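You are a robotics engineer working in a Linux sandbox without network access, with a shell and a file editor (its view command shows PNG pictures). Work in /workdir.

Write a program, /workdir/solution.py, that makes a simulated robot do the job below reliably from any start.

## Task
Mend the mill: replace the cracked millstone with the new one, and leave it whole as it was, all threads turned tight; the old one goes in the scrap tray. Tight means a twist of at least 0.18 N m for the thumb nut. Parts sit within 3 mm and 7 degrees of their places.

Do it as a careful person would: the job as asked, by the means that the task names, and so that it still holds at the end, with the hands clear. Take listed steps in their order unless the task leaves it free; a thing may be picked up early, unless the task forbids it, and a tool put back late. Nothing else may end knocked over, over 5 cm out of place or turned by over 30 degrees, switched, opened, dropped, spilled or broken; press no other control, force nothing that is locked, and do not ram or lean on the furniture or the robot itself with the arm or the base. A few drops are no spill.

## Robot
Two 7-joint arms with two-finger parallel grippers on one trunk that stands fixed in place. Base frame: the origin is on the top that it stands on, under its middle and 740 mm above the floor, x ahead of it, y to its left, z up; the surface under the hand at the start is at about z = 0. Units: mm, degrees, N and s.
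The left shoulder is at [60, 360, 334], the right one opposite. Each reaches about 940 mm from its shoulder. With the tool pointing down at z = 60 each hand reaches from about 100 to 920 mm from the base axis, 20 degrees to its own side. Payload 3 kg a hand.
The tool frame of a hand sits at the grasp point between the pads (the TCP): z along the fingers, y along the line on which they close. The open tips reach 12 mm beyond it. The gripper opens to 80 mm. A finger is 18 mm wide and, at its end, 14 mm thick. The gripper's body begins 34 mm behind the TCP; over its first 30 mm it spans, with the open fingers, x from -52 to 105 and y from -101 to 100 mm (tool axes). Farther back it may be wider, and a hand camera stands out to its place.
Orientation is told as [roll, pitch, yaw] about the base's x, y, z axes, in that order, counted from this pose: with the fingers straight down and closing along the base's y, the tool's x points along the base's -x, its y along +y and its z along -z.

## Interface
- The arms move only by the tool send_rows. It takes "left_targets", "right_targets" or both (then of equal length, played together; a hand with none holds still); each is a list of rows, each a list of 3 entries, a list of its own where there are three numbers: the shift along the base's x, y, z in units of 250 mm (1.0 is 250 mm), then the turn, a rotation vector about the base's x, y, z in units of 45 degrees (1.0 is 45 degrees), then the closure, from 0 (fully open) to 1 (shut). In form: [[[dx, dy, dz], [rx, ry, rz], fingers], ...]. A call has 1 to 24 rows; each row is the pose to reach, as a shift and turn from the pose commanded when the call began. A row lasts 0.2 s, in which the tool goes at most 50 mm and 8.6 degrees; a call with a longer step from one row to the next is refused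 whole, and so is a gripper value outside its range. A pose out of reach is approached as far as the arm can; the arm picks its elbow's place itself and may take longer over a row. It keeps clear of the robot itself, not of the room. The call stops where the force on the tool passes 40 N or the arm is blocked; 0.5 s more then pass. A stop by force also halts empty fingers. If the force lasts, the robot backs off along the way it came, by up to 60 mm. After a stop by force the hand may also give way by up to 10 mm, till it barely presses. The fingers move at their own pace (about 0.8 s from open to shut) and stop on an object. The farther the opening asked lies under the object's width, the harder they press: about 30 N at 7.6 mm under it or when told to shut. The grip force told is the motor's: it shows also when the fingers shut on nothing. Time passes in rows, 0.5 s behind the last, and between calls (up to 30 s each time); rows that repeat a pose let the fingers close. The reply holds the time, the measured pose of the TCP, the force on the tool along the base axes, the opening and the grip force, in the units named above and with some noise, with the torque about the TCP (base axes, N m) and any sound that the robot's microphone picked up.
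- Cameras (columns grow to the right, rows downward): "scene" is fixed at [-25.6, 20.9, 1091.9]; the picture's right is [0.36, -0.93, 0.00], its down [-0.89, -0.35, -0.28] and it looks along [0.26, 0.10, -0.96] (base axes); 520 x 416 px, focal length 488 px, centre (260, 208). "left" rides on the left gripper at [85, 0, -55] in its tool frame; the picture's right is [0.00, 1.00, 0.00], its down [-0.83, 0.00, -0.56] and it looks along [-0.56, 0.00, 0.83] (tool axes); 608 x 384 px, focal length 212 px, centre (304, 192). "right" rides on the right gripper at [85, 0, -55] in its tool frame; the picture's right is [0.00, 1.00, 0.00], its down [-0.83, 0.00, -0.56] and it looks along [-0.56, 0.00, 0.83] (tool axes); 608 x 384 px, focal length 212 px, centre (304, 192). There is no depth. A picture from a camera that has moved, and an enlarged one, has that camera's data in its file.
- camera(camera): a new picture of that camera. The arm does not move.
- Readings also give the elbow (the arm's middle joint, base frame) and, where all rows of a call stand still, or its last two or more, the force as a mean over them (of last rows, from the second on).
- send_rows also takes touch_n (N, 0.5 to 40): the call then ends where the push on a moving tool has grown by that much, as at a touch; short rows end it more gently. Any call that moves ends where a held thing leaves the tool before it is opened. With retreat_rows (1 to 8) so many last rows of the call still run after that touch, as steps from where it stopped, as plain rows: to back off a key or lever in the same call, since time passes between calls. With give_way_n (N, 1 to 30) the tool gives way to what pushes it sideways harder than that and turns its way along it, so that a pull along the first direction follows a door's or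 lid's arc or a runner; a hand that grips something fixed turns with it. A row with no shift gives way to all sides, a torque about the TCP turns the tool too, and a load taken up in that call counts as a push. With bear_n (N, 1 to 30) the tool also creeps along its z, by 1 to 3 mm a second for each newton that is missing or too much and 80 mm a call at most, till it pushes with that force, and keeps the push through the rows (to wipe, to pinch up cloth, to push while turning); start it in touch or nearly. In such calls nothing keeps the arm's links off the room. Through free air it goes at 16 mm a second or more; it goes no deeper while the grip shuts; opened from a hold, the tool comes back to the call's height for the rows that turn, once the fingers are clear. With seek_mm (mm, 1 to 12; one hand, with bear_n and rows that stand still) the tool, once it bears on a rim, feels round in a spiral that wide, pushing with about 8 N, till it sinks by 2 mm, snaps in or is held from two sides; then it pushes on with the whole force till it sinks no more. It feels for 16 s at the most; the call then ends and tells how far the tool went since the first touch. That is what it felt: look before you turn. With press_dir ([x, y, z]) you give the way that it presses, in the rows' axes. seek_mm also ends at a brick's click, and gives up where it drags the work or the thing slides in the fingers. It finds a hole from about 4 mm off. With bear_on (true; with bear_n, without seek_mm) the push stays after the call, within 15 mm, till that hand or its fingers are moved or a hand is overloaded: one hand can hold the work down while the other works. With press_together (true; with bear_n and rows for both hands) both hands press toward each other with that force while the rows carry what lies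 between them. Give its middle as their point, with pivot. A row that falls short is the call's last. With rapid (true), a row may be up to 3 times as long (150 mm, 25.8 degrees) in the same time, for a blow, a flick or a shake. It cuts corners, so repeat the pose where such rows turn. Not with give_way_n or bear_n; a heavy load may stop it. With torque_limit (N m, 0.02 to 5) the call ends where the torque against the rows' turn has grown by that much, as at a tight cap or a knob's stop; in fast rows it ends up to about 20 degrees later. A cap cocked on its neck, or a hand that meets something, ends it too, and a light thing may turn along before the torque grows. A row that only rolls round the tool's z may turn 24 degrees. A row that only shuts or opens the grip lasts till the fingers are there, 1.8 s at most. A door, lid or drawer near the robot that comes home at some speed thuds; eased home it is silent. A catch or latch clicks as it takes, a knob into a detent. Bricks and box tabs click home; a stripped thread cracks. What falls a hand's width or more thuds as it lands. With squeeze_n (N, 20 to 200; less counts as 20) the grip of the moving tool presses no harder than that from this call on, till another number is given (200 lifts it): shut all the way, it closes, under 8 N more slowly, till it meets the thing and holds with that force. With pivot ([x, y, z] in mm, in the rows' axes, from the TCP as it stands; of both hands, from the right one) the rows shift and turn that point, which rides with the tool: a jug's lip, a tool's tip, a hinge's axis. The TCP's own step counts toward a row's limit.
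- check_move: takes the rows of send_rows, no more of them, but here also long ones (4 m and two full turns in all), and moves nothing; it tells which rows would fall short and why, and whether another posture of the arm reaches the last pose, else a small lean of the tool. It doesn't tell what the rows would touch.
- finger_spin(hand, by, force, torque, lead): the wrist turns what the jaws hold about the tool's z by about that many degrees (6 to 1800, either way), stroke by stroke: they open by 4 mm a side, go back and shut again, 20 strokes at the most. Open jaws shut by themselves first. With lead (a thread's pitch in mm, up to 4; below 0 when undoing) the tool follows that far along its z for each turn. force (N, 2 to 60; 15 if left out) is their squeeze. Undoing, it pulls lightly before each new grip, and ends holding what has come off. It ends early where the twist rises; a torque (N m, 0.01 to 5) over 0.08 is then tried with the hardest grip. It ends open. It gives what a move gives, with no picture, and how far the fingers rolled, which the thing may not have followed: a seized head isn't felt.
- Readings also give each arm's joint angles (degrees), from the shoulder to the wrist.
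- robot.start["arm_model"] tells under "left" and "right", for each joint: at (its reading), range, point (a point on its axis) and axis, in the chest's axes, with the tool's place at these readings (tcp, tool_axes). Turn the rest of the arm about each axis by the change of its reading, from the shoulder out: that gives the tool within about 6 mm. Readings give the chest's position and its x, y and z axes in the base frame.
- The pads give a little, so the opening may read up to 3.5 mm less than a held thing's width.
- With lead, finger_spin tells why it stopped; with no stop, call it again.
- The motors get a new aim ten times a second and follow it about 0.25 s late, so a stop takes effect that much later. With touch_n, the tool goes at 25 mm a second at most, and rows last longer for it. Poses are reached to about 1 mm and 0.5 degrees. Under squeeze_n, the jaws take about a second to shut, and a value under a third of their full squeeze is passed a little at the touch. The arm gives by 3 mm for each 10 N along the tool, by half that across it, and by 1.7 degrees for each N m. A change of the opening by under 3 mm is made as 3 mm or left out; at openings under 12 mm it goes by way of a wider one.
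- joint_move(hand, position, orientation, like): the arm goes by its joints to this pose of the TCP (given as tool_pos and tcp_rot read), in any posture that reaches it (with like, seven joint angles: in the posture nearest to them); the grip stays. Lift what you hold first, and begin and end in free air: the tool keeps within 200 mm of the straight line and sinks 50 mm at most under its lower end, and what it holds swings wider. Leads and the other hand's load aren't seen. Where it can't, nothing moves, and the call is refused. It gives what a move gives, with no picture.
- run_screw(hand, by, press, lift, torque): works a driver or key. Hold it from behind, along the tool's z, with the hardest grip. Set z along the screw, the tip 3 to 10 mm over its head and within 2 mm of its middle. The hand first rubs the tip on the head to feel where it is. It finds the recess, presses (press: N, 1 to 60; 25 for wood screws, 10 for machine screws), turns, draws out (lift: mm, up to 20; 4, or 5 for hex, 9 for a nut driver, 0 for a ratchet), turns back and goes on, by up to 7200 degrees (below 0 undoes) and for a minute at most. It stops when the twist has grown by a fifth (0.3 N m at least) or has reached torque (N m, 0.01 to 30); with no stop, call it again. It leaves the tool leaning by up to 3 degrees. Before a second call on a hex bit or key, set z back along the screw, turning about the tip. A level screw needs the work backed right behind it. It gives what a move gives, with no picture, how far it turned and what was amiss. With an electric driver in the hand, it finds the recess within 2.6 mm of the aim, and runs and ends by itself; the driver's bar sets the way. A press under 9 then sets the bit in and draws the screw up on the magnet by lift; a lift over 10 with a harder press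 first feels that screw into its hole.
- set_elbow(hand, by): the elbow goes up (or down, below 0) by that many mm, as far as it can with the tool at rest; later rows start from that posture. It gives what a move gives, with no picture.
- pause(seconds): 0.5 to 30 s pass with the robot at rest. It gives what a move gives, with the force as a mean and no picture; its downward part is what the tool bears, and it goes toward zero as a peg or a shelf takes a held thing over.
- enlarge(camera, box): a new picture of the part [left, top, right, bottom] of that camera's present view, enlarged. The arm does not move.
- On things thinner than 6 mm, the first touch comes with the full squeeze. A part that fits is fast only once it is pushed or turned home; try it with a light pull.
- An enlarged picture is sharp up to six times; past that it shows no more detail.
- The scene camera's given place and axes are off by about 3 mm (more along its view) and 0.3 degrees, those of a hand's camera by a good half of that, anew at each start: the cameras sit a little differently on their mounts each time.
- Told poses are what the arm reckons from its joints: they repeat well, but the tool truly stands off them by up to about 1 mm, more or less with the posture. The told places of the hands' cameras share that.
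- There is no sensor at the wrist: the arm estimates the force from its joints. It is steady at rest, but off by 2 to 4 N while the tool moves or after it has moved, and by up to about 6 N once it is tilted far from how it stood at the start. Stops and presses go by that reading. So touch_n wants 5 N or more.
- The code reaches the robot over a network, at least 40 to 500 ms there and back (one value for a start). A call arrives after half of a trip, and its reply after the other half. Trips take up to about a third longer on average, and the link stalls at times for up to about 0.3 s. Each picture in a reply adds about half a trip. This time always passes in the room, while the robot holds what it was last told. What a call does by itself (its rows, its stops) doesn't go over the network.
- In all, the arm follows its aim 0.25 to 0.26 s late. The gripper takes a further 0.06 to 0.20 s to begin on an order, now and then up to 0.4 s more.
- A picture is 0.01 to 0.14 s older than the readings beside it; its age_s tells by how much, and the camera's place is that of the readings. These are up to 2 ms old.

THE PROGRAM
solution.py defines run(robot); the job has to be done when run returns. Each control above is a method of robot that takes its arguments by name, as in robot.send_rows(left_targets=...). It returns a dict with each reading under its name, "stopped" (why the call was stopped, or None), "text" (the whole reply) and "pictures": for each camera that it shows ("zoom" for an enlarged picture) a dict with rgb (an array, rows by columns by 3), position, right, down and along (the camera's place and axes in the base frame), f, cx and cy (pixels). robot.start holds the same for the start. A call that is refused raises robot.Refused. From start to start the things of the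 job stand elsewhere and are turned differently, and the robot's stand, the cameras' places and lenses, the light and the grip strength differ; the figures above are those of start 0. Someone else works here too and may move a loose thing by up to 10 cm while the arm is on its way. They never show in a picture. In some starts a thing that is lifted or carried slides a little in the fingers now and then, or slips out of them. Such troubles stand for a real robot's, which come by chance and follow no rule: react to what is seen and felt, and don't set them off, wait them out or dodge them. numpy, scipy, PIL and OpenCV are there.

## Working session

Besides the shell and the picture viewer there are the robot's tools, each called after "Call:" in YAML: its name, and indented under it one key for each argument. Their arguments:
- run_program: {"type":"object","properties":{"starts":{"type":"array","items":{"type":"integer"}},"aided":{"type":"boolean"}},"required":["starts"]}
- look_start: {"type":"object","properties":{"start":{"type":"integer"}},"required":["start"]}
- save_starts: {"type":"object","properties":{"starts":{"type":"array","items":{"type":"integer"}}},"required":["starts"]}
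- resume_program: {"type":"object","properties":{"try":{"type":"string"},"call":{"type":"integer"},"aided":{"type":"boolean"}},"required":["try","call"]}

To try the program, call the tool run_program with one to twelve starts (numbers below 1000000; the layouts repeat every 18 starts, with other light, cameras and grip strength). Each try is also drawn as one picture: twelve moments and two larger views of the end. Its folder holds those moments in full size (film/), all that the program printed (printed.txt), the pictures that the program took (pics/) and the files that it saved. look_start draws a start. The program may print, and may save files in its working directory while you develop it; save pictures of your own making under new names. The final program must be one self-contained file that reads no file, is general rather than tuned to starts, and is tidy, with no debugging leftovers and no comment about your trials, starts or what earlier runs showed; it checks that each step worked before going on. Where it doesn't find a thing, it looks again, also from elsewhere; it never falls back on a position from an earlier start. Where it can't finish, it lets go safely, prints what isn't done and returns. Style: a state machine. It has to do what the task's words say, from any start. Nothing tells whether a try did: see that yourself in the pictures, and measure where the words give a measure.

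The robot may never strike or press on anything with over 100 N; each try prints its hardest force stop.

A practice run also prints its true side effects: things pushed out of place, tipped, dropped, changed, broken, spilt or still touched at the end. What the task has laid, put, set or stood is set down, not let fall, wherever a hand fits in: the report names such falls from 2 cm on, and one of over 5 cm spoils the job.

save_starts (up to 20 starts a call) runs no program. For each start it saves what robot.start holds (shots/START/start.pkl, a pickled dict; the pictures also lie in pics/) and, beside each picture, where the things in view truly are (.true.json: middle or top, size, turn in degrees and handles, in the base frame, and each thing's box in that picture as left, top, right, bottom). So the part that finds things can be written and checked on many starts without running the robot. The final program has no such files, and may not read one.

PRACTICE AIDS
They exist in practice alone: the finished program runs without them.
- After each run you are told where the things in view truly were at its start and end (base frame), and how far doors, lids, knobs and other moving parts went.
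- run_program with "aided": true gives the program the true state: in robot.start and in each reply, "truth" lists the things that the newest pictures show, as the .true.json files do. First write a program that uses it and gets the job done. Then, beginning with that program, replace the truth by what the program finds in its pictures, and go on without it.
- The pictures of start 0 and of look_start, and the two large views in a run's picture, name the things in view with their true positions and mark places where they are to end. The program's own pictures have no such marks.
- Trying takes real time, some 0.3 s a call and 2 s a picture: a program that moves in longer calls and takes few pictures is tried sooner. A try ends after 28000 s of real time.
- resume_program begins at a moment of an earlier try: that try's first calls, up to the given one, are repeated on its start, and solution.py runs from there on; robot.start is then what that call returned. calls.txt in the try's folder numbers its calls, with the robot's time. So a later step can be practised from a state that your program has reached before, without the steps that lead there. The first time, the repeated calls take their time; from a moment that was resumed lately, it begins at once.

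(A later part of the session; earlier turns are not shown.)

```bash
cd /workdir; cat src/40_job.py | head -520
```

```text
# ---------------------------------------------------------------- The job

class Job:
    """The state machine: each state does one step, checks it and returns the next state."""

    LOOKOUTS = [(340, 60, 430, 0, -5), (370, 60, 430, 0, 34), (330, -200, 430, -20, 15), (330, 220, 430, 30, 15)]
    MOST_STEPS, MOST_TROUBLES, MOST_NUDGES = 250, 15, 8

    def __init__(self, robot):
        self.robot = robot
        self.arm, self.idle_arm = Arm(robot, 'right'), Arm(robot, 'left')
        self.room = Room([self.arm, self.idle_arm])
        self.matcher = Matcher(self.room)
        self.eye = Eye(robot, self.arm, self.matcher)
        self.views = []
        self.part = self.grip = None    # the part at hand, and the grip that is planned on it
        self.fitting = False            # whether that grip serves on the spindle
        self.way_out = []               # poses that lead from the work back into free air
        self.spins = {}                 # the grips that the parts came off with
        self.lost = {}                  # things to search for, with their last known poses
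        self.planned = []               # the hand's poses for the step under way, if there is one
        self.failed = defaultdict(list)  # for each part, those of the steps that went wrong
        self.trouble = None             # what went wrong last
        self.awkward = []               # places from which a part could not be taken for fitting
        self.tries = self.nudges = 0    # approaches since the last good one; stones moved without a grip
        self.studied = self.jammed = self.tight = self.done = False

    def run(self):
        state, troubles = self.clear_left_arm, 0
        for _ in range(self.MOST_STEPS):
            try:
                state = state()
            except Exception as trouble:    # whatever the cause, the hand must not be left at the work
                self.trouble, state, troubles = trouble, self.recover, troubles + 1
            if state is None or troubles > self.MOST_TROUBLES:
                break
        self.finish()

    # Moving about

    def try_travel(self, options, skip=(), least=2):
        """Go to the first pose of the best option that the arm can follow to its end; None if there is none."""
        arm, room = self.arm, self.room
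        self.mind_elbow()
        failures = [self.failures_like(option.poses) for option in options]
        options = [option._replace(cost=option.cost + 50 * count) for option, count in zip(options, failures) if count < 4]
        for option in room.rank(arm, options, skip, least)[:20]:
            for way in room.routes(arm, option.poses[0]):
                if arm.can_follow(way + list(option.poses[1:])):
                    self.planned, self.way_out = [option.poses], []
                    arm.go(*way, step=30 if arm.held else 45)
                    self.mind_elbow()
                    return option
        return None

    def travel(self, options, skip=()):
        option = self.try_travel(options, skip)
        if option is None:
            raise Trouble('there is no clear way to the next step')
        return option

    def mind_elbow(self):
        if self.room.before_wall(self.arm.elbow) < 240:
            self.arm.raise_elbow()

    def failures_like(self, poses):
        """How many steps went wrong that began or ended about as these poses do."""
        return sum(any(length((poses[k] - failed[k])[:3]) < 20 and abs(wrap(poses[k][3] - failed[k][3])) < 25 for k in (0, -1))
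                   for failed in self.failed[self.part])

    def viewpoints(self, poses, costs):
        self.arm.opening = 80
        return [Option(cost, [pose], hand_spheres(80), None) for pose, cost in zip(poses, costs)]

    def back_out(self, **options):
        self.arm.go(*self.way_out, **options)
        self.way_out = []

    def withdraw(self):
        """Leave the work by the way that was planned or, where the arm cannot follow that, by the freest way up."""
        arm, spheres = self.arm, hand_spheres(self.arm.width)
        way, self.way_out, self.planned = [pose for pose in self.way_out if pose[2] > arm.aim[2] - 3], [], []
        ends = shifted(arm.aim, *grid((0, -35, 35), (0, -35, 35), [50 * (arm.aim[2] < 380)]).T)
        slants = sorted(ends[1:], key=lambda end: -self.room.clearance(between(arm.aim, [end], 10, 1), spheres).min())
        for way in [way or ends[:1]] + [[end] for end in slants]:
            if arm.can_follow(way):
                arm.move(*way, step=20)
                break

    def over_spindle(self, pose, grip):
        return at(pose, max(200, SPINDLE_TOP + 18 + grip.up), *pose[3:])

    # Finding things

    def clear_left_arm(self):
        """Look from the left, then swing that arm round its base, where it leaves the table to the right one."""
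        arm = self.idle_arm
        arm.go(at((330, 520), 520))
        self.views = [Eye(self.robot, arm, self.matcher).picture()]
        for azimuth, radius, height, like in ((75, 340, 540, [-30, 0, 125, 0, 95, 0]), (135, 340, 540, [-30, 0, 125, 0, 95, 0]),
                                              (135, 480, 370, [5, 0, 120, 0, 62, 0])):
            position = shifted(at(arm.shoulder, height, azimuth), radius)[:3].tolist()
            arm.read(self.robot.joint_move(hand=arm.hand, position=position, orientation=[0, 0, azimuth], like=[-azimuth, *like]))
        return self.survey

    def survey(self):
        """Find the mill, the table and what stands on it, from as many lookouts as that takes."""
        room, matcher, views = self.room, self.matcher, self.views
        for count, lookout in enumerate(self.LOOKOUTS):
            self.arm.go(np.append(lookout, 0.))
            views.append(self.eye.picture())
            for name in (MILL, LEAFLET) if count else ():
                if name not in room.poses:
                    found = matcher.sweep(name, views, itertools.chain(*matcher.ways_to_lie(name, matcher.spots(name, views))), 8)
                    if not found or found[0].score < Eye.SURE - 0.03 * (count - 1):
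                        break
                    room.poses[name] = found[0].pose
                    if name == MILL:
                        room.poses[MILL][3] += matcher.spin(MILL, views, found[0].pose, 2)
                        room.poses.update({part: room.seat(part) for part in (OLD, RUNNER, NUT)})
                        room.table = matcher.table(views).pose
            if LEAFLET in room.poses:
                break
        if MILL not in room.poses:
            return None
        for name in (TRAY, NEW):
            self.note(name, self.eye.hunt(name, views), room.poses[MILL])
        return self.study_mill

    def note(self, name, found, otherwise):
        if found.score < Eye.SURE:
            self.lost[name] = otherwise
        else:
            self.room.poses[name] = found.pose

    def study_mill(self):
        """Measure the mill closely from three sides: before the work, and whenever it may have been pushed."""
        room, views, turns = self.room, [], np.arange(-60, 61, 15)
        mill = room.poses[MILL]
        for turn, tilt in ((-80, 0), (30, 35), (100, 0)):
            self.travel(self.viewpoints(at(mill, 215, self.arm.azimuth(mill) + turn + turns, tilt), np.abs(turns)))
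            views.append(self.eye.zoom(MILL, mill))
        if self.part is None:
            room.poses[CRANK] = self.matcher.sweep(CRANK, views, [room.seat(CRANK, np.arange(0, 360, 3))], 3)[0].pose
        else:
            room.move_mill(self.matcher.pushed_mill(views))
        pose, self.eye.mount = self.matcher.calibrate(views)
        room.move_mill(pose)
        if self.part is None:
            crank = self.matcher.settle(CRANK, views, room.poses.pop(CRANK))
            if crank.score < Eye.SURE:
                raise Trouble('the crank is not seen on the mill')
            room.crank_turn = heading(crank.pose) - heading(pose)
            room.poses.update({part: room.seat(part) for part in (RUNNER, CRANK)})
        elif room.stack():
            self.look_at(room.stack()[-1])
        self.studied = True
        return self.decide

    def look_at(self, name):
        """Bring a thing's pose up to date from where the hand is; False where it has gone from there."""
        room = self.room
        before = room.poses.pop(name)
        pose = self.eye.find(name, before)
        if pose is None:
            self.lost[name] = before
            self.failed[self.part] += self.planned
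            return False
        room.poses[name] = pose
        if name in room.stack() and room.seated(name):
            seat, risen = room.seat(name), pose[2] - PARTS[name].seat
            room.poses[name] = shifted(seat, up=min(risen, THREAD) * (name == NUT and risen > 3.2))
        return True

    def search(self):
        """Look for a lost thing from above its last place, then all over the table."""
        room, arm = self.room, self.arm
        name, last = next(iter(self.lost.items()))
        places, best, stands = place(grid((0, -380, 380), (-230, 230), [0]), room.table), Found(last, 0), []
        for target in [last, room.poses[MILL]] + sorted(places, key=lambda point: apart(point, last)):
            nearer, height, turn, tilt = grid(range(-240, 241, 120), (250, 330, 400), range(-90, 151, 30), (34, 15)).T
            spots = shifted(at(target, yaw=arm.azimuth(target)), -nearer)
            poses = shifted(at(spots, height, spots[:, 3] + turn, tilt), 40 - height * np.tan(np.radians(34 - tilt)))
            costs = np.abs(nearer) / 4 + height / 8 - tilt + 60 * sum(apart(spots, stand) < 80 for stand in stands)
            roomy = apart(poses, arm.shoulder) > 370
            if self.try_travel(self.viewpoints(poses[roomy], costs[roomy])):
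                view = self.eye.picture()
                stands.append(view.position)
                pose, score = self.eye.hunt(name, [view])
                if score > Eye.SURE:
                    best = best_of([best, Found(pose, score + 0.03 - apart(pose, last) / 8e3)])
            if best.score > Eye.PLAIN:
                break
        if not best.score:
            self.trouble = f'the {name} is nowhere to be seen'
            return None
        room.poses[name] = best.pose
        del self.lost[name]
        return self.decide

    # Choosing the next step

    def decide(self):
        room = self.room
        stack, built = room.stack(), room.built()
        if not self.studied:
            return self.study_mill
        if self.lost:
            return self.search
        if room.strays():
            self.part = room.strays()[0]
        elif len(stack) > built:
            self.part = stack[-1]
        elif not room.scrapped():
            self.part = OLD
            if room.scrapped((66, 51, 45)) and self.nudges < self.MOST_NUDGES:
                return self.push_in
        elif built < len(ORDER) or not self.tight:
            self.part = ORDER[min(built, len(ORDER) - 1)]
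        else:
            return self.inspect
        return self.approach

    def is_next(self, name):
        """Whether the mill is ready for this part."""
        room = self.room
        below = [other for other in room.stack() if other != name]
        return name in ORDER and below == ORDER[:ORDER.index(name)] and room.built() >= len(below) and not room.strays()

    def after_taking(self):
        if self.fitting and self.part == OLD and TRAY in self.room.poses:
            return self.scrap
        return self.fit if self.fitting and self.is_next(self.part) else self.set_aside

    # Taking hold

    def grips_at(self, name, yaws, holds, tilts):
        """Grips that can right a part: (cost, grip, pose of the hand)."""
        pose = self.room.poses[name]
        for yaw, hold, tilt in itertools.product(yaws, holds, tilts):
            work = hand_on(place([(hold.x, 0, hold.z)], pose)[0], yaw, tilt)
            grip = Grip.of(work, pose, hold.width)
            cost = abs(tilt) / 5 + 2 * abs(grip.least_lean) + (name == CRANK) * (hold.x / 3 or abs(wrap(grip.spin, 180)))
            yield cost + 40 * (abs(wrap(grip.spin - self.spins.get(name, grip.spin))) > 5), grip, work

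    def fitting_grips(self, name):
        """Those that serve on the spindle."""
        pose = self.room.poses[name]
        if not upright(pose) and not self.room.threaded(pose):
            return []
        spins = {CRANK: 180 + np.arange(-30, 31, 15), RUNNER: range(0, 360, 90)}
        yaws = heading(pose) - spins[name] if name in spins else range(0, 360, 10)
        return self.grips_at(name, yaws, PARTS[name].holds[:1], [STONE_TILT * (name in (OLD, NEW))])

    def loose_grips(self, name):
        """Those that serve to set a part down better than it lies; an overturned crank is leant askew, to roll it on its side."""
        pose = self.room.poses[name]
        yaws = range(0, 360, 10) if abs(wrap(pose[4], 180)) < 7 else pose[3] + np.array([0, 180])
        if name == CRANK and abs(wrap(pose[4])) > 150:
            yaws = heading(pose) + np.array([-150, -30, 30, 150])
        return self.grips_at(name, yaws, PARTS[name].holds[name == RUNNER:], range(-25, 51, 15))

    def pinches(self, name):
        """Holds from any side that the jaws fit, in the same form."""
        pose = self.room.poses[name]
        bulk, holds = place(SHAPES[name].bulk, pose), place([(hold.x, 0, hold.z) for hold in PARTS[name].holds], pose)
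        points = np.linspace(holds[0], holds[-1], 2 * len(holds) - 1)
        for point, (yaw, tilt, ahead, up) in itertools.product(points, grid(range(0, 360, 15), (-30, 0, 20, 40), (0, -6), (0, 5))):
            work = shifted(hand_on(point, yaw, tilt), ahead * np.sign(tilt), up=up)
            x, y, z = local(bulk, work).T
            across = y[(np.abs(x) < 10) & (np.abs(z) < 13)]
            if len(across) and np.ptp(across) < 68:
                work, width = shifted(work, aside=(across.min() + across.max()) / 2), np.ptp(across) + 2
                yield abs(tilt) / 5 + 2 * (width - ahead + up), Pinch(work, pose, width), work

    def ways_to_take(self, name, grips):
        """Options for the grips: from above or, on the table, from the side, as to a stone under the mill's pan."""
        room, options, stray = self.room, [], name in self.room.strays()
        for cost, grip, work in grips:
            hand = hand_spheres(grip.opening)
            if np.any(SHAPES[name].distance(local(place(hand[:, :3], work), room.poses[name])) < hand[:, 3]):
                continue
            if name in room.stack():
                options.append(Option(cost, [self.over_spindle(work, grip), work], hand, grip))
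                continue
            for out in (0,) if stray else (0, 60):
                poses = [shifted(work, out, up=65), shifted(work, out, up=6), work]
                free = room.clearance(between(work, poses[::-1], 8, 8), load_spheres(name, grip), [name])
                closer = min(6.5, free[0]) - free.min()
                if closer <= (0.5 if name in (OLD, NEW) and not stray else 3) and free[-3:].min() >= 6:
                    options.append(Option(cost + out / 6 + 10 * max(0, closer - 0.5), poses, hand, grip))
        return options

    def approach(self):
        """Bring the open jaws round the part, looking at it on the way."""
        arm, room, name = self.arm, self.room, self.part
        self.tries += 1
        self.failed[name] += self.planned * (self.tries > 2)
        threaded, pose = name in room.stack(), room.poses[name]
        skip = room.stack() + [SPINDLE] if threaded else [name]
        kinds = [self.fitting_grips] + [self.loose_grips, self.pinches] * (not threaded)
        ways = functools.cache(lambda grips: self.ways_to_take(name, grips(name)))
        for least, grips in itertools.product((7, 2, -1), kinds):
            if least < 7 and name in (OLD, NEW) and upright(pose) and pose[2] < 2 and self.nudges < self.MOST_NUDGES:
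                return self.slide
            arm.opening = min((way.grip.opening for way in ways(grips)), default=80)
            option = self.try_travel(ways(grips), skip, least)
            if option:
                break
        else:
            if name in room.strays() and room.stack():
                self.part = room.stack()[-1]
                return self.approach
            self.lost[name] = room.poses.pop(name)
            raise Trouble(f'the fingers cannot get at the {name}')
        self.fitting = grips == self.fitting_grips
        was_seated = threaded and room.seated(name)
        if not self.look_at(name) or threaded != (name in room.stack()) or threaded and was_seated < room.seated(name):
            return self.decide
        changes = [(wrap(work - option.poses[-1]), grip) for _, grip, work in grips(name)]
        change, self.grip = min(changes, key=lambda pair: length(pair[0]), default=(np.full(6, 99), None))
        if length(change) > 7:
            return self.decide
        *way_in, work = option.poses + change
        self.way_out = [shifted(work, up=6)] + way_in[::-1]
        arm.opening = self.grip.opening
        arm.go(shifted(way_in[-1], up=20) if len(way_in) > 1 else shifted(work, up=25))
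        if arm.feel(*way_in[1:], work, force=10):
            raise Trouble(f'the fingers did not get down to the {name}')
        if not threaded and self.tries < 5:
            found = self.eye.check(name, room.poses[name])
            if found.score < Eye.PLAUSIBLE or found.score > Eye.SURE and not agree(name, found.pose, room.poses[name]):
                self.back_out()
                return self.decide
        self.tries = 0
        if name == NUT and threaded:
            return self.screw_on if self.is_next(NUT) and not self.jammed else self.unscrew
        return self.lift

    def lift(self):
        arm, room, name, grip = self.arm, self.room, self.part, self.grip
        room.handled.add(name)
        self.studied &= name not in room.strays()
        arm.jaws(0)
        if isinstance(grip, Pinch) and arm.width > 5:
            grip = grip._replace(width=arm.width)
        if not -3.5 < arm.width - grip.width < 2.5:
            raise Trouble(f'the jaws did not shut on the {name}')
        if name in (CRANK, RUNNER) and name in room.stack() and room.seated(name):
            self.spins[name] = grip.spin
        arm.held, arm.grip = name, grip
        self.awkward += [room.poses.pop(name)] * (not self.fitting)
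        self.tight = self.jammed = False
        self.back_out(step=12)
        if isinstance(grip, Grip):
            self.check_grip()
        self.fitting = self.fitting and abs(arm.grip.tilt - STONE_TILT * (name in (OLD, NEW))) < 9
        return self.after_taking

    def check_grip(self):
        """See how the part sits in the fingers; one that has slid far is not fitted from this grip."""
        grip = self.eye.check_grip()
        if grip is None or length(np.subtract(grip[:3], self.grip[:3])) > 5:
            self.fitting = False
        self.arm.grip = grip or self.arm.grip

    def slide(self):
        """Draw a stone that no grip can reach into the open, with the shut fingertips on its top."""
        arm, room, name = self.arm, self.room, self.part
        self.nudges += 1
        pose = room.poses[name]
        ends = pose + at(shifted(at((0, 0), yaw=np.arange(0, 360, 10)[:, None]), np.array([50, 90, 130])).reshape(-1, 6))
        rim = np.pad(SHAPES[name].hull, ((0, 0), (0, 1)))
        least, costs = min(5, room.clearance(pose, rim, [name]) - 0.5), self.spot_costs(name, ends)
        ends = [(costs[k], ends[k]) for k in np.argsort(costs)
                if room.clearance(between(pose, [ends[k]], 10, 1), rim, [name]).min() >= least][:8]
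        options = []
        for (cost, end), off, yaw, tilt in itertools.product(ends, (0, 16), range(0, 360, 20), (0, 25)):
            press = shifted(at(pose, 29 + tilt / 12, bearing(pose - room.poses[MILL]), tilt), off, turn=yaw)
            options.append(Option(cost + off + tilt, [shifted(press, up=65), press, press + end - pose], hand_spheres(0), None))
        arm.opening = 80
        hover, press, end = self.travel(options, [name]).poses
        if self.look_at(name) and apart(room.poses[name], pose) < 5:
            arm.jaws(0)
            self.way_out = [hover]
            arm.go(shifted(press, up=14))
            if not arm.feel(shifted(press, up=-6)) or abs(arm.pose[2] - press[2]) > 2.3:
                raise Trouble(f'the fingertips did not come to rest on the {name}')
            self.way_out = []
            arm.move(arm.aim + end - press, step=10, bear_n=10, press_dir=[0, 0, -1])
            room.poses[name] = room.poses[name] + at(arm.pose - press)
            arm.go(shifted(arm.aim, up=65))
            arm.jaws(80)
            self.look_at(name)
        return self.decide

    def push_in(self):
        """Push the old stone, which leans on the tray's rim, down into the tray with the shut fingertips."""
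        arm, room, options = self.arm, self.room, []
        self.nudges += 1
        pose, middle = room.poses[OLD], SHAPES[OLD].centre(room.poses[OLD])
        way = bearing(room.poses[TRAY][:3] - middle)
        way += wrap(pose[3] - way, 180) * (not upright(pose))
        for turn in range(0, 360, 30):
            start, end = (shifted(at(middle, 47, way), ahead, turn=turn) for ahead in (-52, 10))
            options.append(Option(abs(wrap(turn, 180)) / 3, [shifted(start, up=65), start, end], hand_spheres(0), None))
        arm.opening = 0
        _, start, end = self.travel(options, [OLD]).poses
        if not arm.feel(start):
            arm.feel(end)
        arm.go(shifted(arm.aim, up=90))
        arm.jaws(80)
        self.look_at(OLD)
        self.look_at(TRAY)
        return self.decide

    # Setting down

    def spot_costs(self, name, spots):
        """How ill each pose on the table suits the part."""
        room, arm = self.room, self.arm
        hull = place(SHAPES[name].hull[::3], spots)
        free = np.minimum(room.distance(hull, [name]), room.inside(hull) - 60).min(1)
        costs = 0.1 * (apart(spots, room.poses[MILL]) + apart(spots, arm.aim)) + 1.2 * np.maximum(0, 70 - free) + 1e3 * (free < 20)
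        costs += (0.4 if name in (OLD, NEW) else 0.15) * np.abs(apart(spots, arm.shoulder) - 480)
        costs += 60 * sum(apart(spots, other) < 70 for other in self.awkward)
        if name in (OLD, NEW):
            places, index = np.unique(spots[:, :2], axis=0, return_inverse=True)
            hands = at(places[:, None], LOWEST + 1, arm.azimuth(places)[:, None] + np.arange(-100, 171, 30), STONE_TILT)
            costs += 10 * np.maximum(0, 25 - room.ease_of_taking(arm, name, hands))[index]
        if name != NEW and NEW in room.poses and NEW not in room.stack():
            costs += np.maximum(0, 220 - apart(spots, room.poses[NEW]))
        return costs + 1e3 * (apart(spots, room.poses.get(TRAY, room.poses[MILL])) < 90)

    def standing(self, spot, yaw, lean, floor=0):
        """The pose of the hand in which its load, leaning so, touches a floor at a spot."""
        grip = self.arm.grip
        work = grip.hand_pose(SHAPES[self.part].resting(at(spot, 0, yaw, lean, grip.spin), floor))
        return shifted(work, up=max(0, floor + LOWEST - 1 - work[2]))

    def set_down(self, work, floor):
        """Lower the load until it stands or the hand may go no lower, let go, draw back and see where it lies."""
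        arm, name = self.arm, self.part
        short = place(SHAPES[name].hull, arm.grip.part_pose(work))[:, 2].min() - floor
        arm.go(shifted(work, up=18), step=25)
        if arm.feel(shifted(work, up=-3 if short > 5 else -10)) and arm.pose[2] > work[2] + 12:
            raise Trouble(f'the {name} met something on its way down')
        pose = arm.grip.part_pose(arm.pose)
        self.room.poses[name] = at(pose, floor, heading(pose)) if abs(pose[4]) < 40 else pose
        arm.release()
        self.back_out()
        self.look_at(name)
        return self.decide

    def set_aside(self):
        """Put the part on a free spot; one that will not stand up yet goes where the next grip can right it."""
        arm, room, name = self.arm, self.room, self.part
        mill, grip = room.poses[MILL], arm.grip
        radius, angle, turn = grid((*range(140, 330, 30), 370, 430, 500), range(0, 360, 12), range(-60, 151, 30)).T
        spots = at(shifted(at(mill, yaw=angle), radius), 0, arm.azimuth(mill) + turn, 0, grip.spin)
        spots = spots[(np.abs(apart(spots, arm.shoulder) - 520) < 260) & (room.inside(spots[:, :3]) > 80)]
        costs = self.spot_costs(name, spots)
        best = np.argsort(costs)[:600]
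        spots, costs, lean = spots[best], costs[best], wrap(grip.least_lean)
        if abs(lean) > 25:
            hands = at(spots[:, None], LOWEST + 3, spots[:, 3:4] + (0, 180), (50, -25) if lean > 0 else (-25, 50))
            costs += 10 * np.maximum(0, 20 - room.ease_of_taking(arm, name, hands))
        spheres = np.vstack([hand_spheres(grip.opening), load_spheres(name, grip)])
        works = [self.standing(spot, spot[3], lean) for spot in spots]
        hover, work = self.travel([Option(cost, [shifted(work, up=65), work], spheres, grip) for cost, work in zip(costs, works)]).poses
        self.way_out = [hover]
        return self.set_down(work, 0)

    def scrap(self):
        """Lay the old stone in the tray.  It is held aslant, and leant to clear the rim; its low edge then touches first."""
        arm, room = self.arm, self.room
        tray, grip, options = room.poses[TRAY], arm.grip, []
        spheres = hand_spheres(72)
        for yaw, lean, off, short in itertools.product(range(0, 360, 15), (-15, -25, -7, 0),
                                                       ((0, 0), (22, 0), (-22, 0), (0, 12), (0, -12)), (0, 10)):
            work = shifted(self.standing(shifted(tray, *off), tray[3] + yaw, lean, TRAY_FLOOR), up=short)
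            cost = abs(lean + 15) + 0.5 * np.hypot(*off) + 10 * short
            options.append(Option(cost, [shifted(work, 70, up=110), shifted(work, up=60), work], spheres, grip))
        option = self.travel(options)
        if not self.look_at(TRAY) or apart(*(place(SHAPES[TRAY].hull, pose) for pose in (tray, room.poses[TRAY]))).max() > 9:
            return self.after_taking
        _, hover, work = option.poses + at(room.poses[TRAY] - tray)
        arm.go(hover, step=30)
        self.way_out = [shifted(work, up=80)]
        return self.set_down(work, TRAY_FLOOR)

    def fit(self):
        """Thread the part on the spindle and lower it to its seat, feeling for the way in where it catches."""
        arm, room, name = self.arm, self.room, self.part
        options = []
        for turn in range(0, 360, PARTS[name].period):
            work = arm.grip.hand_pose(room.seat(name, turn))
            options.append(Option(60 * (name == RUNNER and turn > 0), [self.over_spindle(work, arm.grip), work],
                                  hand_spheres(arm.width + 14), arm.grip))
        hover, work = self.travel(options, room.stack() + [SPINDLE]).poses
        seat = at(room.seat(name), PARTS[name].seat + THREAD * (name == NUT), work[3] + arm.grip.spin)
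        self.check_grip()
        if not self.fitting:
            return self.set_aside
        self.way_out = [hover]
        work = arm.grip.hand_pose(seat)
        arm.go(shifted(work, up=SPINDLE_TOP - seat[2] + 12), step=20)
        for _ in range(4):
            touched = arm.feel(shifted(work, up=-8))
            if arm.pose[2] > work[2] + 2:
                self.check_grip()
                work = arm.grip.hand_pose(seat)
            if touched and arm.pose[2] < work[2] + 3.5:
                break
            arm.send([arm.aim] * 2, bear_n=8, seek_mm=4, press_dir=[0, 0, -1])
        else:
            self.studied = False
            raise Trouble(f'the {name} does not go home')
        room.poses[name] = seat
        if name == NUT:
```

```bash
cd /workdir; sed -n 520,660p src/40_job.py; cat src/00_head.py
```

```text
        if name == NUT:
            arm.held = arm.grip = None
            return self.screw_on
        arm.release()
        self.back_out(step=20)
        self.look_at(name)
        return self.decide

    # The thread

    def on_nut(self, yaw, risen=None):
        """The pose of the hand on the nut, when that has risen so far from its seat."""
        room = self.room
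        height = room.poses[NUT][2] if risen is None else PARTS[NUT].seat + np.clip(risen, 0, THREAD)
        return at(room.poses[MILL], height + PARTS[NUT].holds[0].z + 4, yaw)

    def stroke_range(self):
        """The widest range of yaws that the hand can sweep on the nut."""
        arm, room = self.arm, self.room
        yaws = arm.azimuth(room.poses[MILL]) + 45 + np.arange(-140, 141, 10.)
        clear = room.clearance(self.on_nut(yaws), hand_spheres(44), room.stack() + [SPINDLE]) > 6
        spans = [(a, b) for a in range(0, len(yaws), 2) for b in range(a + 6, len(yaws), 2) if clear[a:b + 1].all()]
        reaches = functools.cache(lambda end: arm.can_follow([self.on_nut(yaws[end])]))
        for a, b in sorted(spans, key=lambda span: span[0] - span[1]):
            if reaches(a) and reaches(b):
                return yaws[a], yaws[b]
        raise Trouble('the hand has no room to turn the nut')

    def stroke(self, start, end, **options):
        """Go back to one yaw with the jaws open, shut them, and turn the nut to the other."""
        arm, room, back = self.arm, self.room, self.on_nut(start)
        self.way_out = [shifted(self.on_nut(end), up=50)]
        if not arm.near(back):
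            arm.jaws(41)
            arm.go(self.on_nut(arm.aim[3]), back, turn=23)
        if arm.opening:
            arm.jaws(0)
        if abs(arm.width - PARTS[NUT].holds[0].width) > 3.5:
            raise Trouble('the jaws did not shut on the nut')
        arm.move(shifted(back, up=PITCH * (end - start) / 360 - 0.8 * (end < start), turn=end - start), turn=23, **options)
        room.poses[NUT][2] = PARTS[NUT].seat + np.clip(self.risen() + PITCH * (arm.pose[3] - start) / 360, 0, THREAD)

    def risen(self):
        return self.room.poses[NUT][2] - PARTS[NUT].seat

    def unscrew(self):
        low, high = self.stroke_range()
        for _ in range(int(360 * (THREAD / PITCH + 4) / (high - low))):
            self.stroke(low, high)
            if self.risen() > THREAD - 0.3 and self.comes_off():
                return self.lift
        raise Trouble('the nut does not come off')

    def comes_off(self):
        """Pull lightly on the nut: on its thread it holds the hand back."""
        arm = self.arm
        aim, before = arm.aim, arm.pose[2]
        arm.move(shifted(aim, up=3), step=1)
        if arm.pose[2] - before > 2:
            return True
        arm.move(aim)
        return False

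    def screw_on(self):
        """Run the nut down by long strokes, and let the wrist's own strokes tighten it."""
        arm = self.arm
        low, high = self.stroke_range()
        start, stops = np.clip(arm.aim[3], low + 20, high), 0
        while self.risen() > PITCH * ((start - low) / 360 + 0.2) and stops < 3:
            self.stroke(start, low, torque_limit=TWIST)
            start, stops = high, stops + bool(arm.stopped)
        arm.jaws(41)
        yaw = np.clip(arm.azimuth(arm.aim) + 100, low, high)
        self.way_out = [shifted(self.on_nut(yaw), up=60)]
        arm.go(self.on_nut(yaw), turn=23)
        felt = 0
        for _ in range(8):
            arm.read(self.robot.finger_spin(hand=arm.hand, by=360, torque=TWIST, lead=PITCH, force=30))
            felt += 'torque' in arm.stopped
            if felt == 2:
                break
        self.tight = felt == 2
        arm.jaws(50)
        arm.go(shifted(arm.aim, up=60))
        self.way_out = []
        if not self.tight:
            raise Trouble('the nut does not get tight')
        return self.inspect

    # Ending

    def inspect(self):
        """See that the nut is down on the crank, and the old stone in the tray."""
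        room, turns = self.room, np.arange(0, 360, 15)
        mill = room.poses[MILL]
        self.travel(self.viewpoints(at(mill, 215, self.arm.aim[3] + turns), np.abs(wrap(turns))))
        if not self.look_at(NUT) or room.built() < len(ORDER):
            return self.decide
        if self.risen():
            self.tight, self.jammed = False, True
            raise Trouble('the nut is not down on the crank')
        self.travel(self.viewpoints(at(room.poses[TRAY], *grid((260, 330, 400), turns, (34, 15)).T), itertools.repeat(0)))
        self.done = self.look_at(TRAY) and self.look_at(OLD) and room.scrapped()
        return None if self.done else self.decide

    def recover(self):
        """Get the hand out into free air; a part that is still held is set aside, one that has slipped is sought."""
        arm = self.arm
        if arm.held and not arm.holds():
            self.lost[arm.held] = arm.grip.part_pose(arm.pose)
        else:
            self.failed[self.part] += self.planned
        if not arm.holds():
            arm.release()
        self.withdraw()
        if MILL not in self.room.poses:
            return self.survey if self.views else self.clear_left_arm
        self.fitting = False
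        return self.after_taking if arm.held else self.decide

    def finish(self):
        """Put down what is held, lift the hand clear, and tell what is not done."""
        arm, room = self.arm, self.room
        for step in (self.recover, self.set_aside, self.recover):
            try:
                if not self.done and (arm.held or step == self.recover):
                    step()
            except (Trouble, self.robot.Refused):
                pass
        if not self.done:
            built = room.built() if MILL in room.poses else 0
            left = [f'the {name} is not on the mill' for name in ORDER[built:]]
            left += ['the nut is not tight'] * (not self.tight) + ['the cracked millstone is not in the tray'] * (not room.scrapped())
            print(f"Not done: {'; '.join(left) or 'the last check'}.  Last trouble: {self.trouble}.")


def run(robot):
    Job(robot).run()
"""Mend the poppy seed mill: swap the cracked millstone for the new one.

The right arm does the work.  It finds every thing by fitting its shape to the pictures of
the hand's camera, and plans each move against the shapes that it has found.

Lengths are in mm and angles in degrees, in the base frame.  A pose, of a hand or of a thing,
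is the array (x, y, z, yaw, tilt, spin): a turn by spin about z, by tilt about y, then by yaw
about z.  A thing's origin lies on its axis, at its underside.  A hand has no spin.
"""
import functools
import itertools
from collections import defaultdict, namedtuple

import cv2
import numpy as np
from scipy import ndimage, optimize
from scipy.spatial.transform import Rotation


class Trouble(Exception):
    """A step did not work; the state machine takes stock and tries again."""


# ---------------------------------------------------------------- Geometry

def wrap(angle, period=360):
    return (np.asarray(angle) + period / 2) % period - period / 2


def bearing(v):
    return np.degrees(np.arctan2(v[..., 1], v[..., 0]))


def length(v):
    return np.linalg.norm(v, axis=-1)


def apart(a, b):
    """The level distance between two places."""
    return length(a[..., :2] - b[..., :2])


def ramp(value, low, high):
    return np.clip((value - low) / (high - low), 0, 1)


def grid(*axes):
    """All combinations of the values, one to a row."""
    return np.stack(np.meshgrid(*axes, indexing='ij'), -1).reshape(-1, len(axes)).astype(float)


def at(xy, z=0., yaw=0., tilt=0., spin=0.):
    """A pose, or many, from its figures."""
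    xy = np.asarray(xy, float)
    return np.stack(np.broadcast_arrays(xy[..., 0], xy[..., 1], z, yaw, tilt, spin), -1)


def shifted(pose, ahead=0., aside=0., up=0., turn=0., lean=0., spin=0.):
    """The pose moved along its own heading, across it and upward, then turned."""
    c, s = np.cos(np.radians(pose[..., 3])), np.sin(np.radians(pose[..., 3]))
    return pose + np.stack(np.broadcast_arrays(c * ahead - s * aside, s * ahead + c * aside, up, turn, lean, spin), -1)


def rotation(pose):
    angles = np.radians(np.moveaxis(pose[..., 3:], -1, 0))
    (c, ct, cs), (s, st, ss) = np.cos(angles), np.sin(angles)
    rows = [c * ct * cs - s * ss, -c * ct * ss - s * cs, c * st,
            s * ct * cs + c * ss, c * cs - s * ct * ss, s * st,
            -st * cs, st * ss, ct]
    return np.stack(rows, -1).reshape(pose.shape[:-1] + (3, 3))


def place(points, pose):
    """Points of a thing's own frame in the base frame, for one pose or many."""
    return np.asarray(points, float) @ rotation(pose).swapaxes(-1, -2) + pose[..., None, :3]


def local(points, pose):
    """Points of the base frame in a thing's own frame."""
    return (points - pose[:3]) @ rotation(pose)


def heading(pose):
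    """Where the x of an upright thing points."""
    return pose[..., 3] + pose[..., 5]


def upright(pose):
    return abs(wrap(pose[4])) < 7


def facing(pose, yaw):
    """The same pose told with this yaw; what it leans to the side of that is dropped."""
    axes = rotation(at((0, 0), yaw=-yaw)) @ rotation(pose)
    tilt = bearing(axes[[2, 0], 2])
    return at(pose, pose[2], yaw, tilt, bearing(rotation(at((0, 0), tilt=-tilt)) @ axes[:, 0]))


def carried(pose, start, end):
    """Where a pose goes when it is shifted and yawed along with another."""
    point = place([pose[:3] - start[:3]], at(end, end[2], end[3] - start[3]))[0]
    return at(point, point[2], pose[3] + end[3] - start[3], *pose[4:])


def between(start, waypoints, step, turn):
    """Evenly spaced poses from start through the waypoints."""
    poses = []
    for goal in waypoints:
        way = goal - start
        n = int(np.ceil(max(length(way[:3]) / step, length(way[3:]) / turn, 1e-6)))
        poses += [start + way * (i + 1) / n for i in range(n)]
        start = goal
    return np.array(poses)


def outside(a, b):
    """The distance from a corner, given those from its two faces."""
    return np.hypot(np.maximum(a, 0), np.maximum(b, 0)) + np.minimum(np.maximum(a, b), 0)


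class Solid(namedtuple('Solid', 'colour x bottom top low high')):
    """A body between two level sections (y, half length, half width, rounding).

    A HOLLOW one is open at the top, and goes right through if it begins at 0.
    """

    def section(self, z):
        share = ramp(z, self.bottom, self.top)
        return [low + (high - low) * share if high != low else low for low, high in zip(self.low, self.high)]

    def distance(self, points):
        x, y, z = np.moveaxis(points, -1, 0)
        middle, along, across, radius = self.section(z)
        slant = np.hypot(1, np.abs(np.subtract(self.high, self.low)).sum() / (self.top - self.bottom))
        side = (outside(np.abs(x - self.x) - along, np.abs(y - middle) - across) - radius) / slant
        if self.colour:
            return outside(side, np.maximum(self.bottom - z, z - self.top))
        return outside(side, self.bottom - z) if self.bottom else side

    def rim(self, z, spacing, inset=0.):
        """Evenly spaced points round the section at a height, and the way that the rim runs at each."""
        middle, along, across, radius = self.section(z)
        angles = np.radians(np.arange(0.5, 361))
        ring = np.stack([np.cos(angles), np.sin(angles)], 1)
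        ring = (np.sign(ring) * (along, across) + radius * ring) * (1 - inset) + (self.x, middle)
        run = np.append(0, np.cumsum(length(np.diff(ring, axis=0))))
        count = max(8, int(run[-1] / spacing))
        stops = (np.arange(count) + 0.5) * run[-1] / count
        points, ahead = (np.stack([np.interp(stop, run, ring[:, 0]), np.interp(stop, run, ring[:, 1]), 0 * stop + z], 1)
                         for stop in (stops, stops + 0.1))
        return points, (ahead - points) * 10


def drum(colour, radius, bottom, top, x=0, y=0, top_radius=None):
    return Solid(colour, x, bottom, top, (y, 0, 0, radius), (y, 0, 0, top_radius or radius))


def block(colour, along, across, bottom, top, x=0, y=0):
    return Solid(colour, x, bottom, top, (y, along / 2, across / 2, 0), (y, along / 2, across / 2, 0))


class Shape:
    """A thing made of solids, which are added and hollowed out in their order."""

    def __init__(self, spacing, *solids):
        self.spacing, self.solids = spacing, solids
        self.rims, self.runs = self.on_surface([solid.rim(z, spacing) for solid in solids for z in (solid.bottom, solid.top)])
        self.faces, self.colours = self.on_surface([face for solid in solids for face in self.faces_of(solid)])
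        self.rings = [[solid.rim(z, spacing / 6)[0] for z in (solid.bottom, solid.top)] for solid in solids if solid.colour]
        self.hull = np.vstack([solid.rim(z, 12)[0] for solid in solids if solid.colour for z in (solid.bottom, solid.top)])
        self.middle = (self.rims.min(0) + self.rims.max(0)) / 2
        self.radius = length(self.rims - self.middle).max()

    def bulk(self):
        """Points all through the thing."""
        points = grid(*map(np.arange, self.hull.min(0), self.hull.max(0) + 1, (2.5, 2.5, 2)))
        return points[self.distance(points) < 0.5]

    def faces_of(self, solid):
        rings = list(itertools.product((solid.bottom, solid.top), (0.2, 0.45)))
        for z, inset in rings + [((solid.bottom + solid.top) / 2, 0)] * bool(solid.colour):
            points, _ = solid.rim(z, 2 * self.spacing, inset)
            yield points, np.full(len(points), solid.colour or self.solids[0].colour)

    def on_surface(self, samples):
        points, notes = map(np.concatenate, zip(*samples))
        real = np.abs(self.distance(points)) < 0.3
        return points[real], notes[real]

    def distance(self, points):
        nearest = np.inf
        for solid in self.solids:
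            gap = solid.distance(points)
            nearest = np.minimum(nearest, gap) if solid.colour else np.maximum(nearest, -gap)
        return nearest

    def edges(self, eye):
        """Points on the rims and on the flanks that bound the solids as seen from the eye, and their runs."""
        points, runs = [self.rims], [self.runs]
        for (low, high), pick in itertools.product(self.rings, (np.argmin, np.argmax)):
            toward = bearing(low.mean(0) - eye)
            foot, head = (ring[pick(wrap(bearing(ring - eye) - toward))] for ring in (low, high))
            count = int(length(head - foot) / self.spacing)
            if count and apart(head, foot) < 0.6 * (head - foot)[2]:
                points.append(foot + (head - foot) * (np.arange(count)[:, None] + 0.5) / count)
                runs.append(np.tile((head - foot) / length(head - foot), (count, 1)))
        return np.vstack(points), np.vstack(runs)

    def centre(self, poses):
        return place([self.middle], poses)[..., 0, :]

    def centred(self, poses):
        """The poses, shifted till the thing's middle lies over their places."""
        return poses - at(self.centre(poses) - poses[..., :3])

    def resting(self, poses, height=0.):
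        """The poses, raised or lowered till the thing touches a level surface."""
        return shifted(poses, up=height - place(self.hull, poses)[..., 2].min(-1))

    def laid_on(self, relief, poses):
        """The poses, raised or lowered onto a relief; those in which the thing would tip are left out."""
        hull = place(self.hull, poses)
        gaps = hull[..., 2] - relief(hull)
        poses = shifted(poses, up=-gaps.min(1))
        borne = gaps - gaps.min(1)[:, None] < 3 + self.radius / 5
        outward = (hull - place([self.middle], poses)) @ rotation(at((0, 0), yaw=np.arange(0, 360, 45)))[..., 0].T
        return poses[np.where(borne[..., None], outward, -np.inf).max(1).min(1) > 0]


# ---------------------------------------------------------------- The things of the job

NUT, CRANK, RUNNER, OLD, NEW = 'thumb nut', 'crank', 'runner stone', 'cracked millstone', 'new millstone'
MILL, SPINDLE, FEED_HOLES = 'mill', 'spindle', 'feed holes'
TRAY, LEAFLET, TABLE = 'scrap tray', 'leaflet', 'table'
ROUND, SQUARED = (NUT, RUNNER, OLD, NEW, MILL), (RUNNER, OLD, NEW)
HOLLOW, WOOD, GREEN, BRASS, GREY, BLACK, BROWN, RUSSET, DULL = range(9)

SPINDLE_TOP, PAN_FLOOR, TRAY_FLOOR = 150, 48.6, 4
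TABLE_HALF = np.array([700, 425])
PITCH = 1.25            # of the spindle's thread
THREAD = 7.4            # how far the nut travels on it
TWIST = 0.3             # N m that the nut is tightened with
LOWEST = 15.5           # height of the TCP that keeps the fingertips off the table
STONE_TILT = 45         # lean of the hand that lets the spindle pass between palm and camera

PAN = Shape(6, drum(GREEN, 65, 0, 14), drum(GREEN, 45, 14, 44), drum(GREEN, 70.6, 44, 59.5),
            block(GREEN, 25, 28, 45, 57, y=-79), block(HOLLOW, 20, 34, 48, 60, y=-79),
            drum(HOLLOW, 66, PAN_FLOOR, 59.5, top_radius=67.1))
SHAPES = {
    MILL: Shape(6, *PAN.solids, drum(GREEN, 21, 48, 64), drum(DULL, 4, 64, SPINDLE_TOP - 0.5)),
    OLD: Shape(3, drum(BROWN, 29, 0, 16), block(HOLLOW, 16.5, 16.5, 0, 16)),
    NEW: Shape(3, drum(GREY, 29, 0, 16), block(HOLLOW, 16.5, 16.5, 0, 16)),
    RUNNER: Shape(3, drum(DULL, 29, 0, 16), drum(DULL, 22, 16, 35, top_radius=29), drum(HOLLOW, 20.5, 16.5, 35, top_radius=27.5),
                  drum(BRASS, 11, 16, 40), block(BRASS, 14, 14, 40, 53), drum(HOLLOW, 4.5, 0, 53)),
    FEED_HOLES: Shape(1.7, *(drum(DULL, 3.25, 16.7, 17, x, y) for x, y in ((0, 15), (13, -7.5), (-13, -7.5)))),
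    CRANK: Shape(3, drum(BLACK, 14.8, 0, 13.6), block(BLACK, 78, 12.2, 0, 8, x=51), block(HOLLOW, 14.6, 14.6, 0, 13.6),
                 drum(RUSSET, 4, 8, 19, x=82, top_radius=10.4), drum(RUSSET, 11, 19, 40, x=82)),
    NUT: Shape(2, drum(BRASS, 11.5, 0, 8), drum(BRASS, 14.8, 8, 22, top_radius=14.1), drum(HOLLOW, 4.2, 0, 22)),
    TRAY: Shape(8, Solid(DULL, 0, 0, 29, (0, 58, 43, 10), (0, 58, 43, 12)),
                Solid(HOLLOW, 0, TRAY_FLOOR, 29, (0, 53, 40, 9), (0, 58, 43, 9.5))),
    LEAFLET: Shape(16, Solid(DULL, 0, 0, 264, (0, 211, 96, 0), (55, 211, 1, 0))),
    TABLE: Shape(24, block(WOOD, *2 * TABLE_HALF, 0, 0.1)),
}

# seat: height of the underside on the mill; period: turn after which the part fits again;
# holds: where the middle of the pads may take it; fallen, leaning: (tilt, spin) in which it can lie so.
Part = namedtuple('Part', 'seat period holds fallen leaning')
Hold = namedtuple('Hold', 'x z width')
ASLANT = grid((20, 45, 68, 115, 160), [0])
PARTS = {
    OLD: Part(64, 90, [Hold(0, 13.7, 58)], [(90, 0)], ASLANT[:3]),
    NEW: Part(64, 90, [Hold(0, 13.7, 58)], [(90, 0)], ASLANT[:3]),
    RUNNER: Part(80, 90, [Hold(0, 50, 14), Hold(0, 10, 58)], [(90, 0), (141, 0)], ASLANT),
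    CRANK: Part(120, 360, [Hold(0, 10.5, 30), Hold(82, 27, 22)], [(90, 90), (90, -90), (162, 180)],
                [*grid((20, 40, 62), (0, 180)), (120, 0), (160, 0), *grid([90], (-120, -60, -30, 30, 60, 120))]),
    NUT: Part(134, 15, [Hold(0, 13, 30)], [(65, 0), (90, 0), (180, 0)], ASLANT),
}
ORDER = [NEW, RUNNER, CRANK, NUT]
TELLTALES = {CRANK: RUSSET, NUT: BRASS}


class Grip(namedtuple('Grip', 'ahead aside up spin tilt width')):
    """How a part sits in the hand: the hand's offset and lean when the part is level."""

    @classmethod
    def of(cls, hand, part, width):
        part = facing(part, hand[3])
        return cls(*local(hand[:3], at(part, *part[2:5])), part[5], wrap(hand[4] - part[4]), width)

    @property
    def opening(self):
        """Of the jaws on the way in."""
        return min(80, self.width + 22)

    @property
    def least_lean(self):
        """How far the part still leans when the hand, close to the table, rights it as far as it can."""
        return np.clip(self.tilt, -25, 50) - self.tilt

    def hand_pose(self, part):
        frame = at(part, part[2], heading(part) - self.spin, part[4])
        point = place([self[:3]], frame)[0]
        return at(point, point[2], frame[3], wrap(part[4] + self.tilt))

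    def part_pose(self, hand):
        frame = shifted(hand, lean=-self.tilt)
        point = place(-np.stack(self[:3], -1)[..., None, :], frame)[..., 0, :]
        return at(point, point[..., 2], frame[..., 3], frame[..., 4], self.spin)


class Pinch(namedtuple('Pinch', 'hand part width')):
    """A hold at any angle, good only for moving a part as it lies: the poses of both as it is taken."""

    opening = property(lambda self: min(80, self.width + 12))
    least_lean = property(lambda self: self.part[4])
    spin = property(lambda self: self.part[5])

    def hand_pose(self, part):
        return carried(self.hand, self.part, part)

    def part_pose(self, hand):
        return carried(self.part, self.hand, hand)
```

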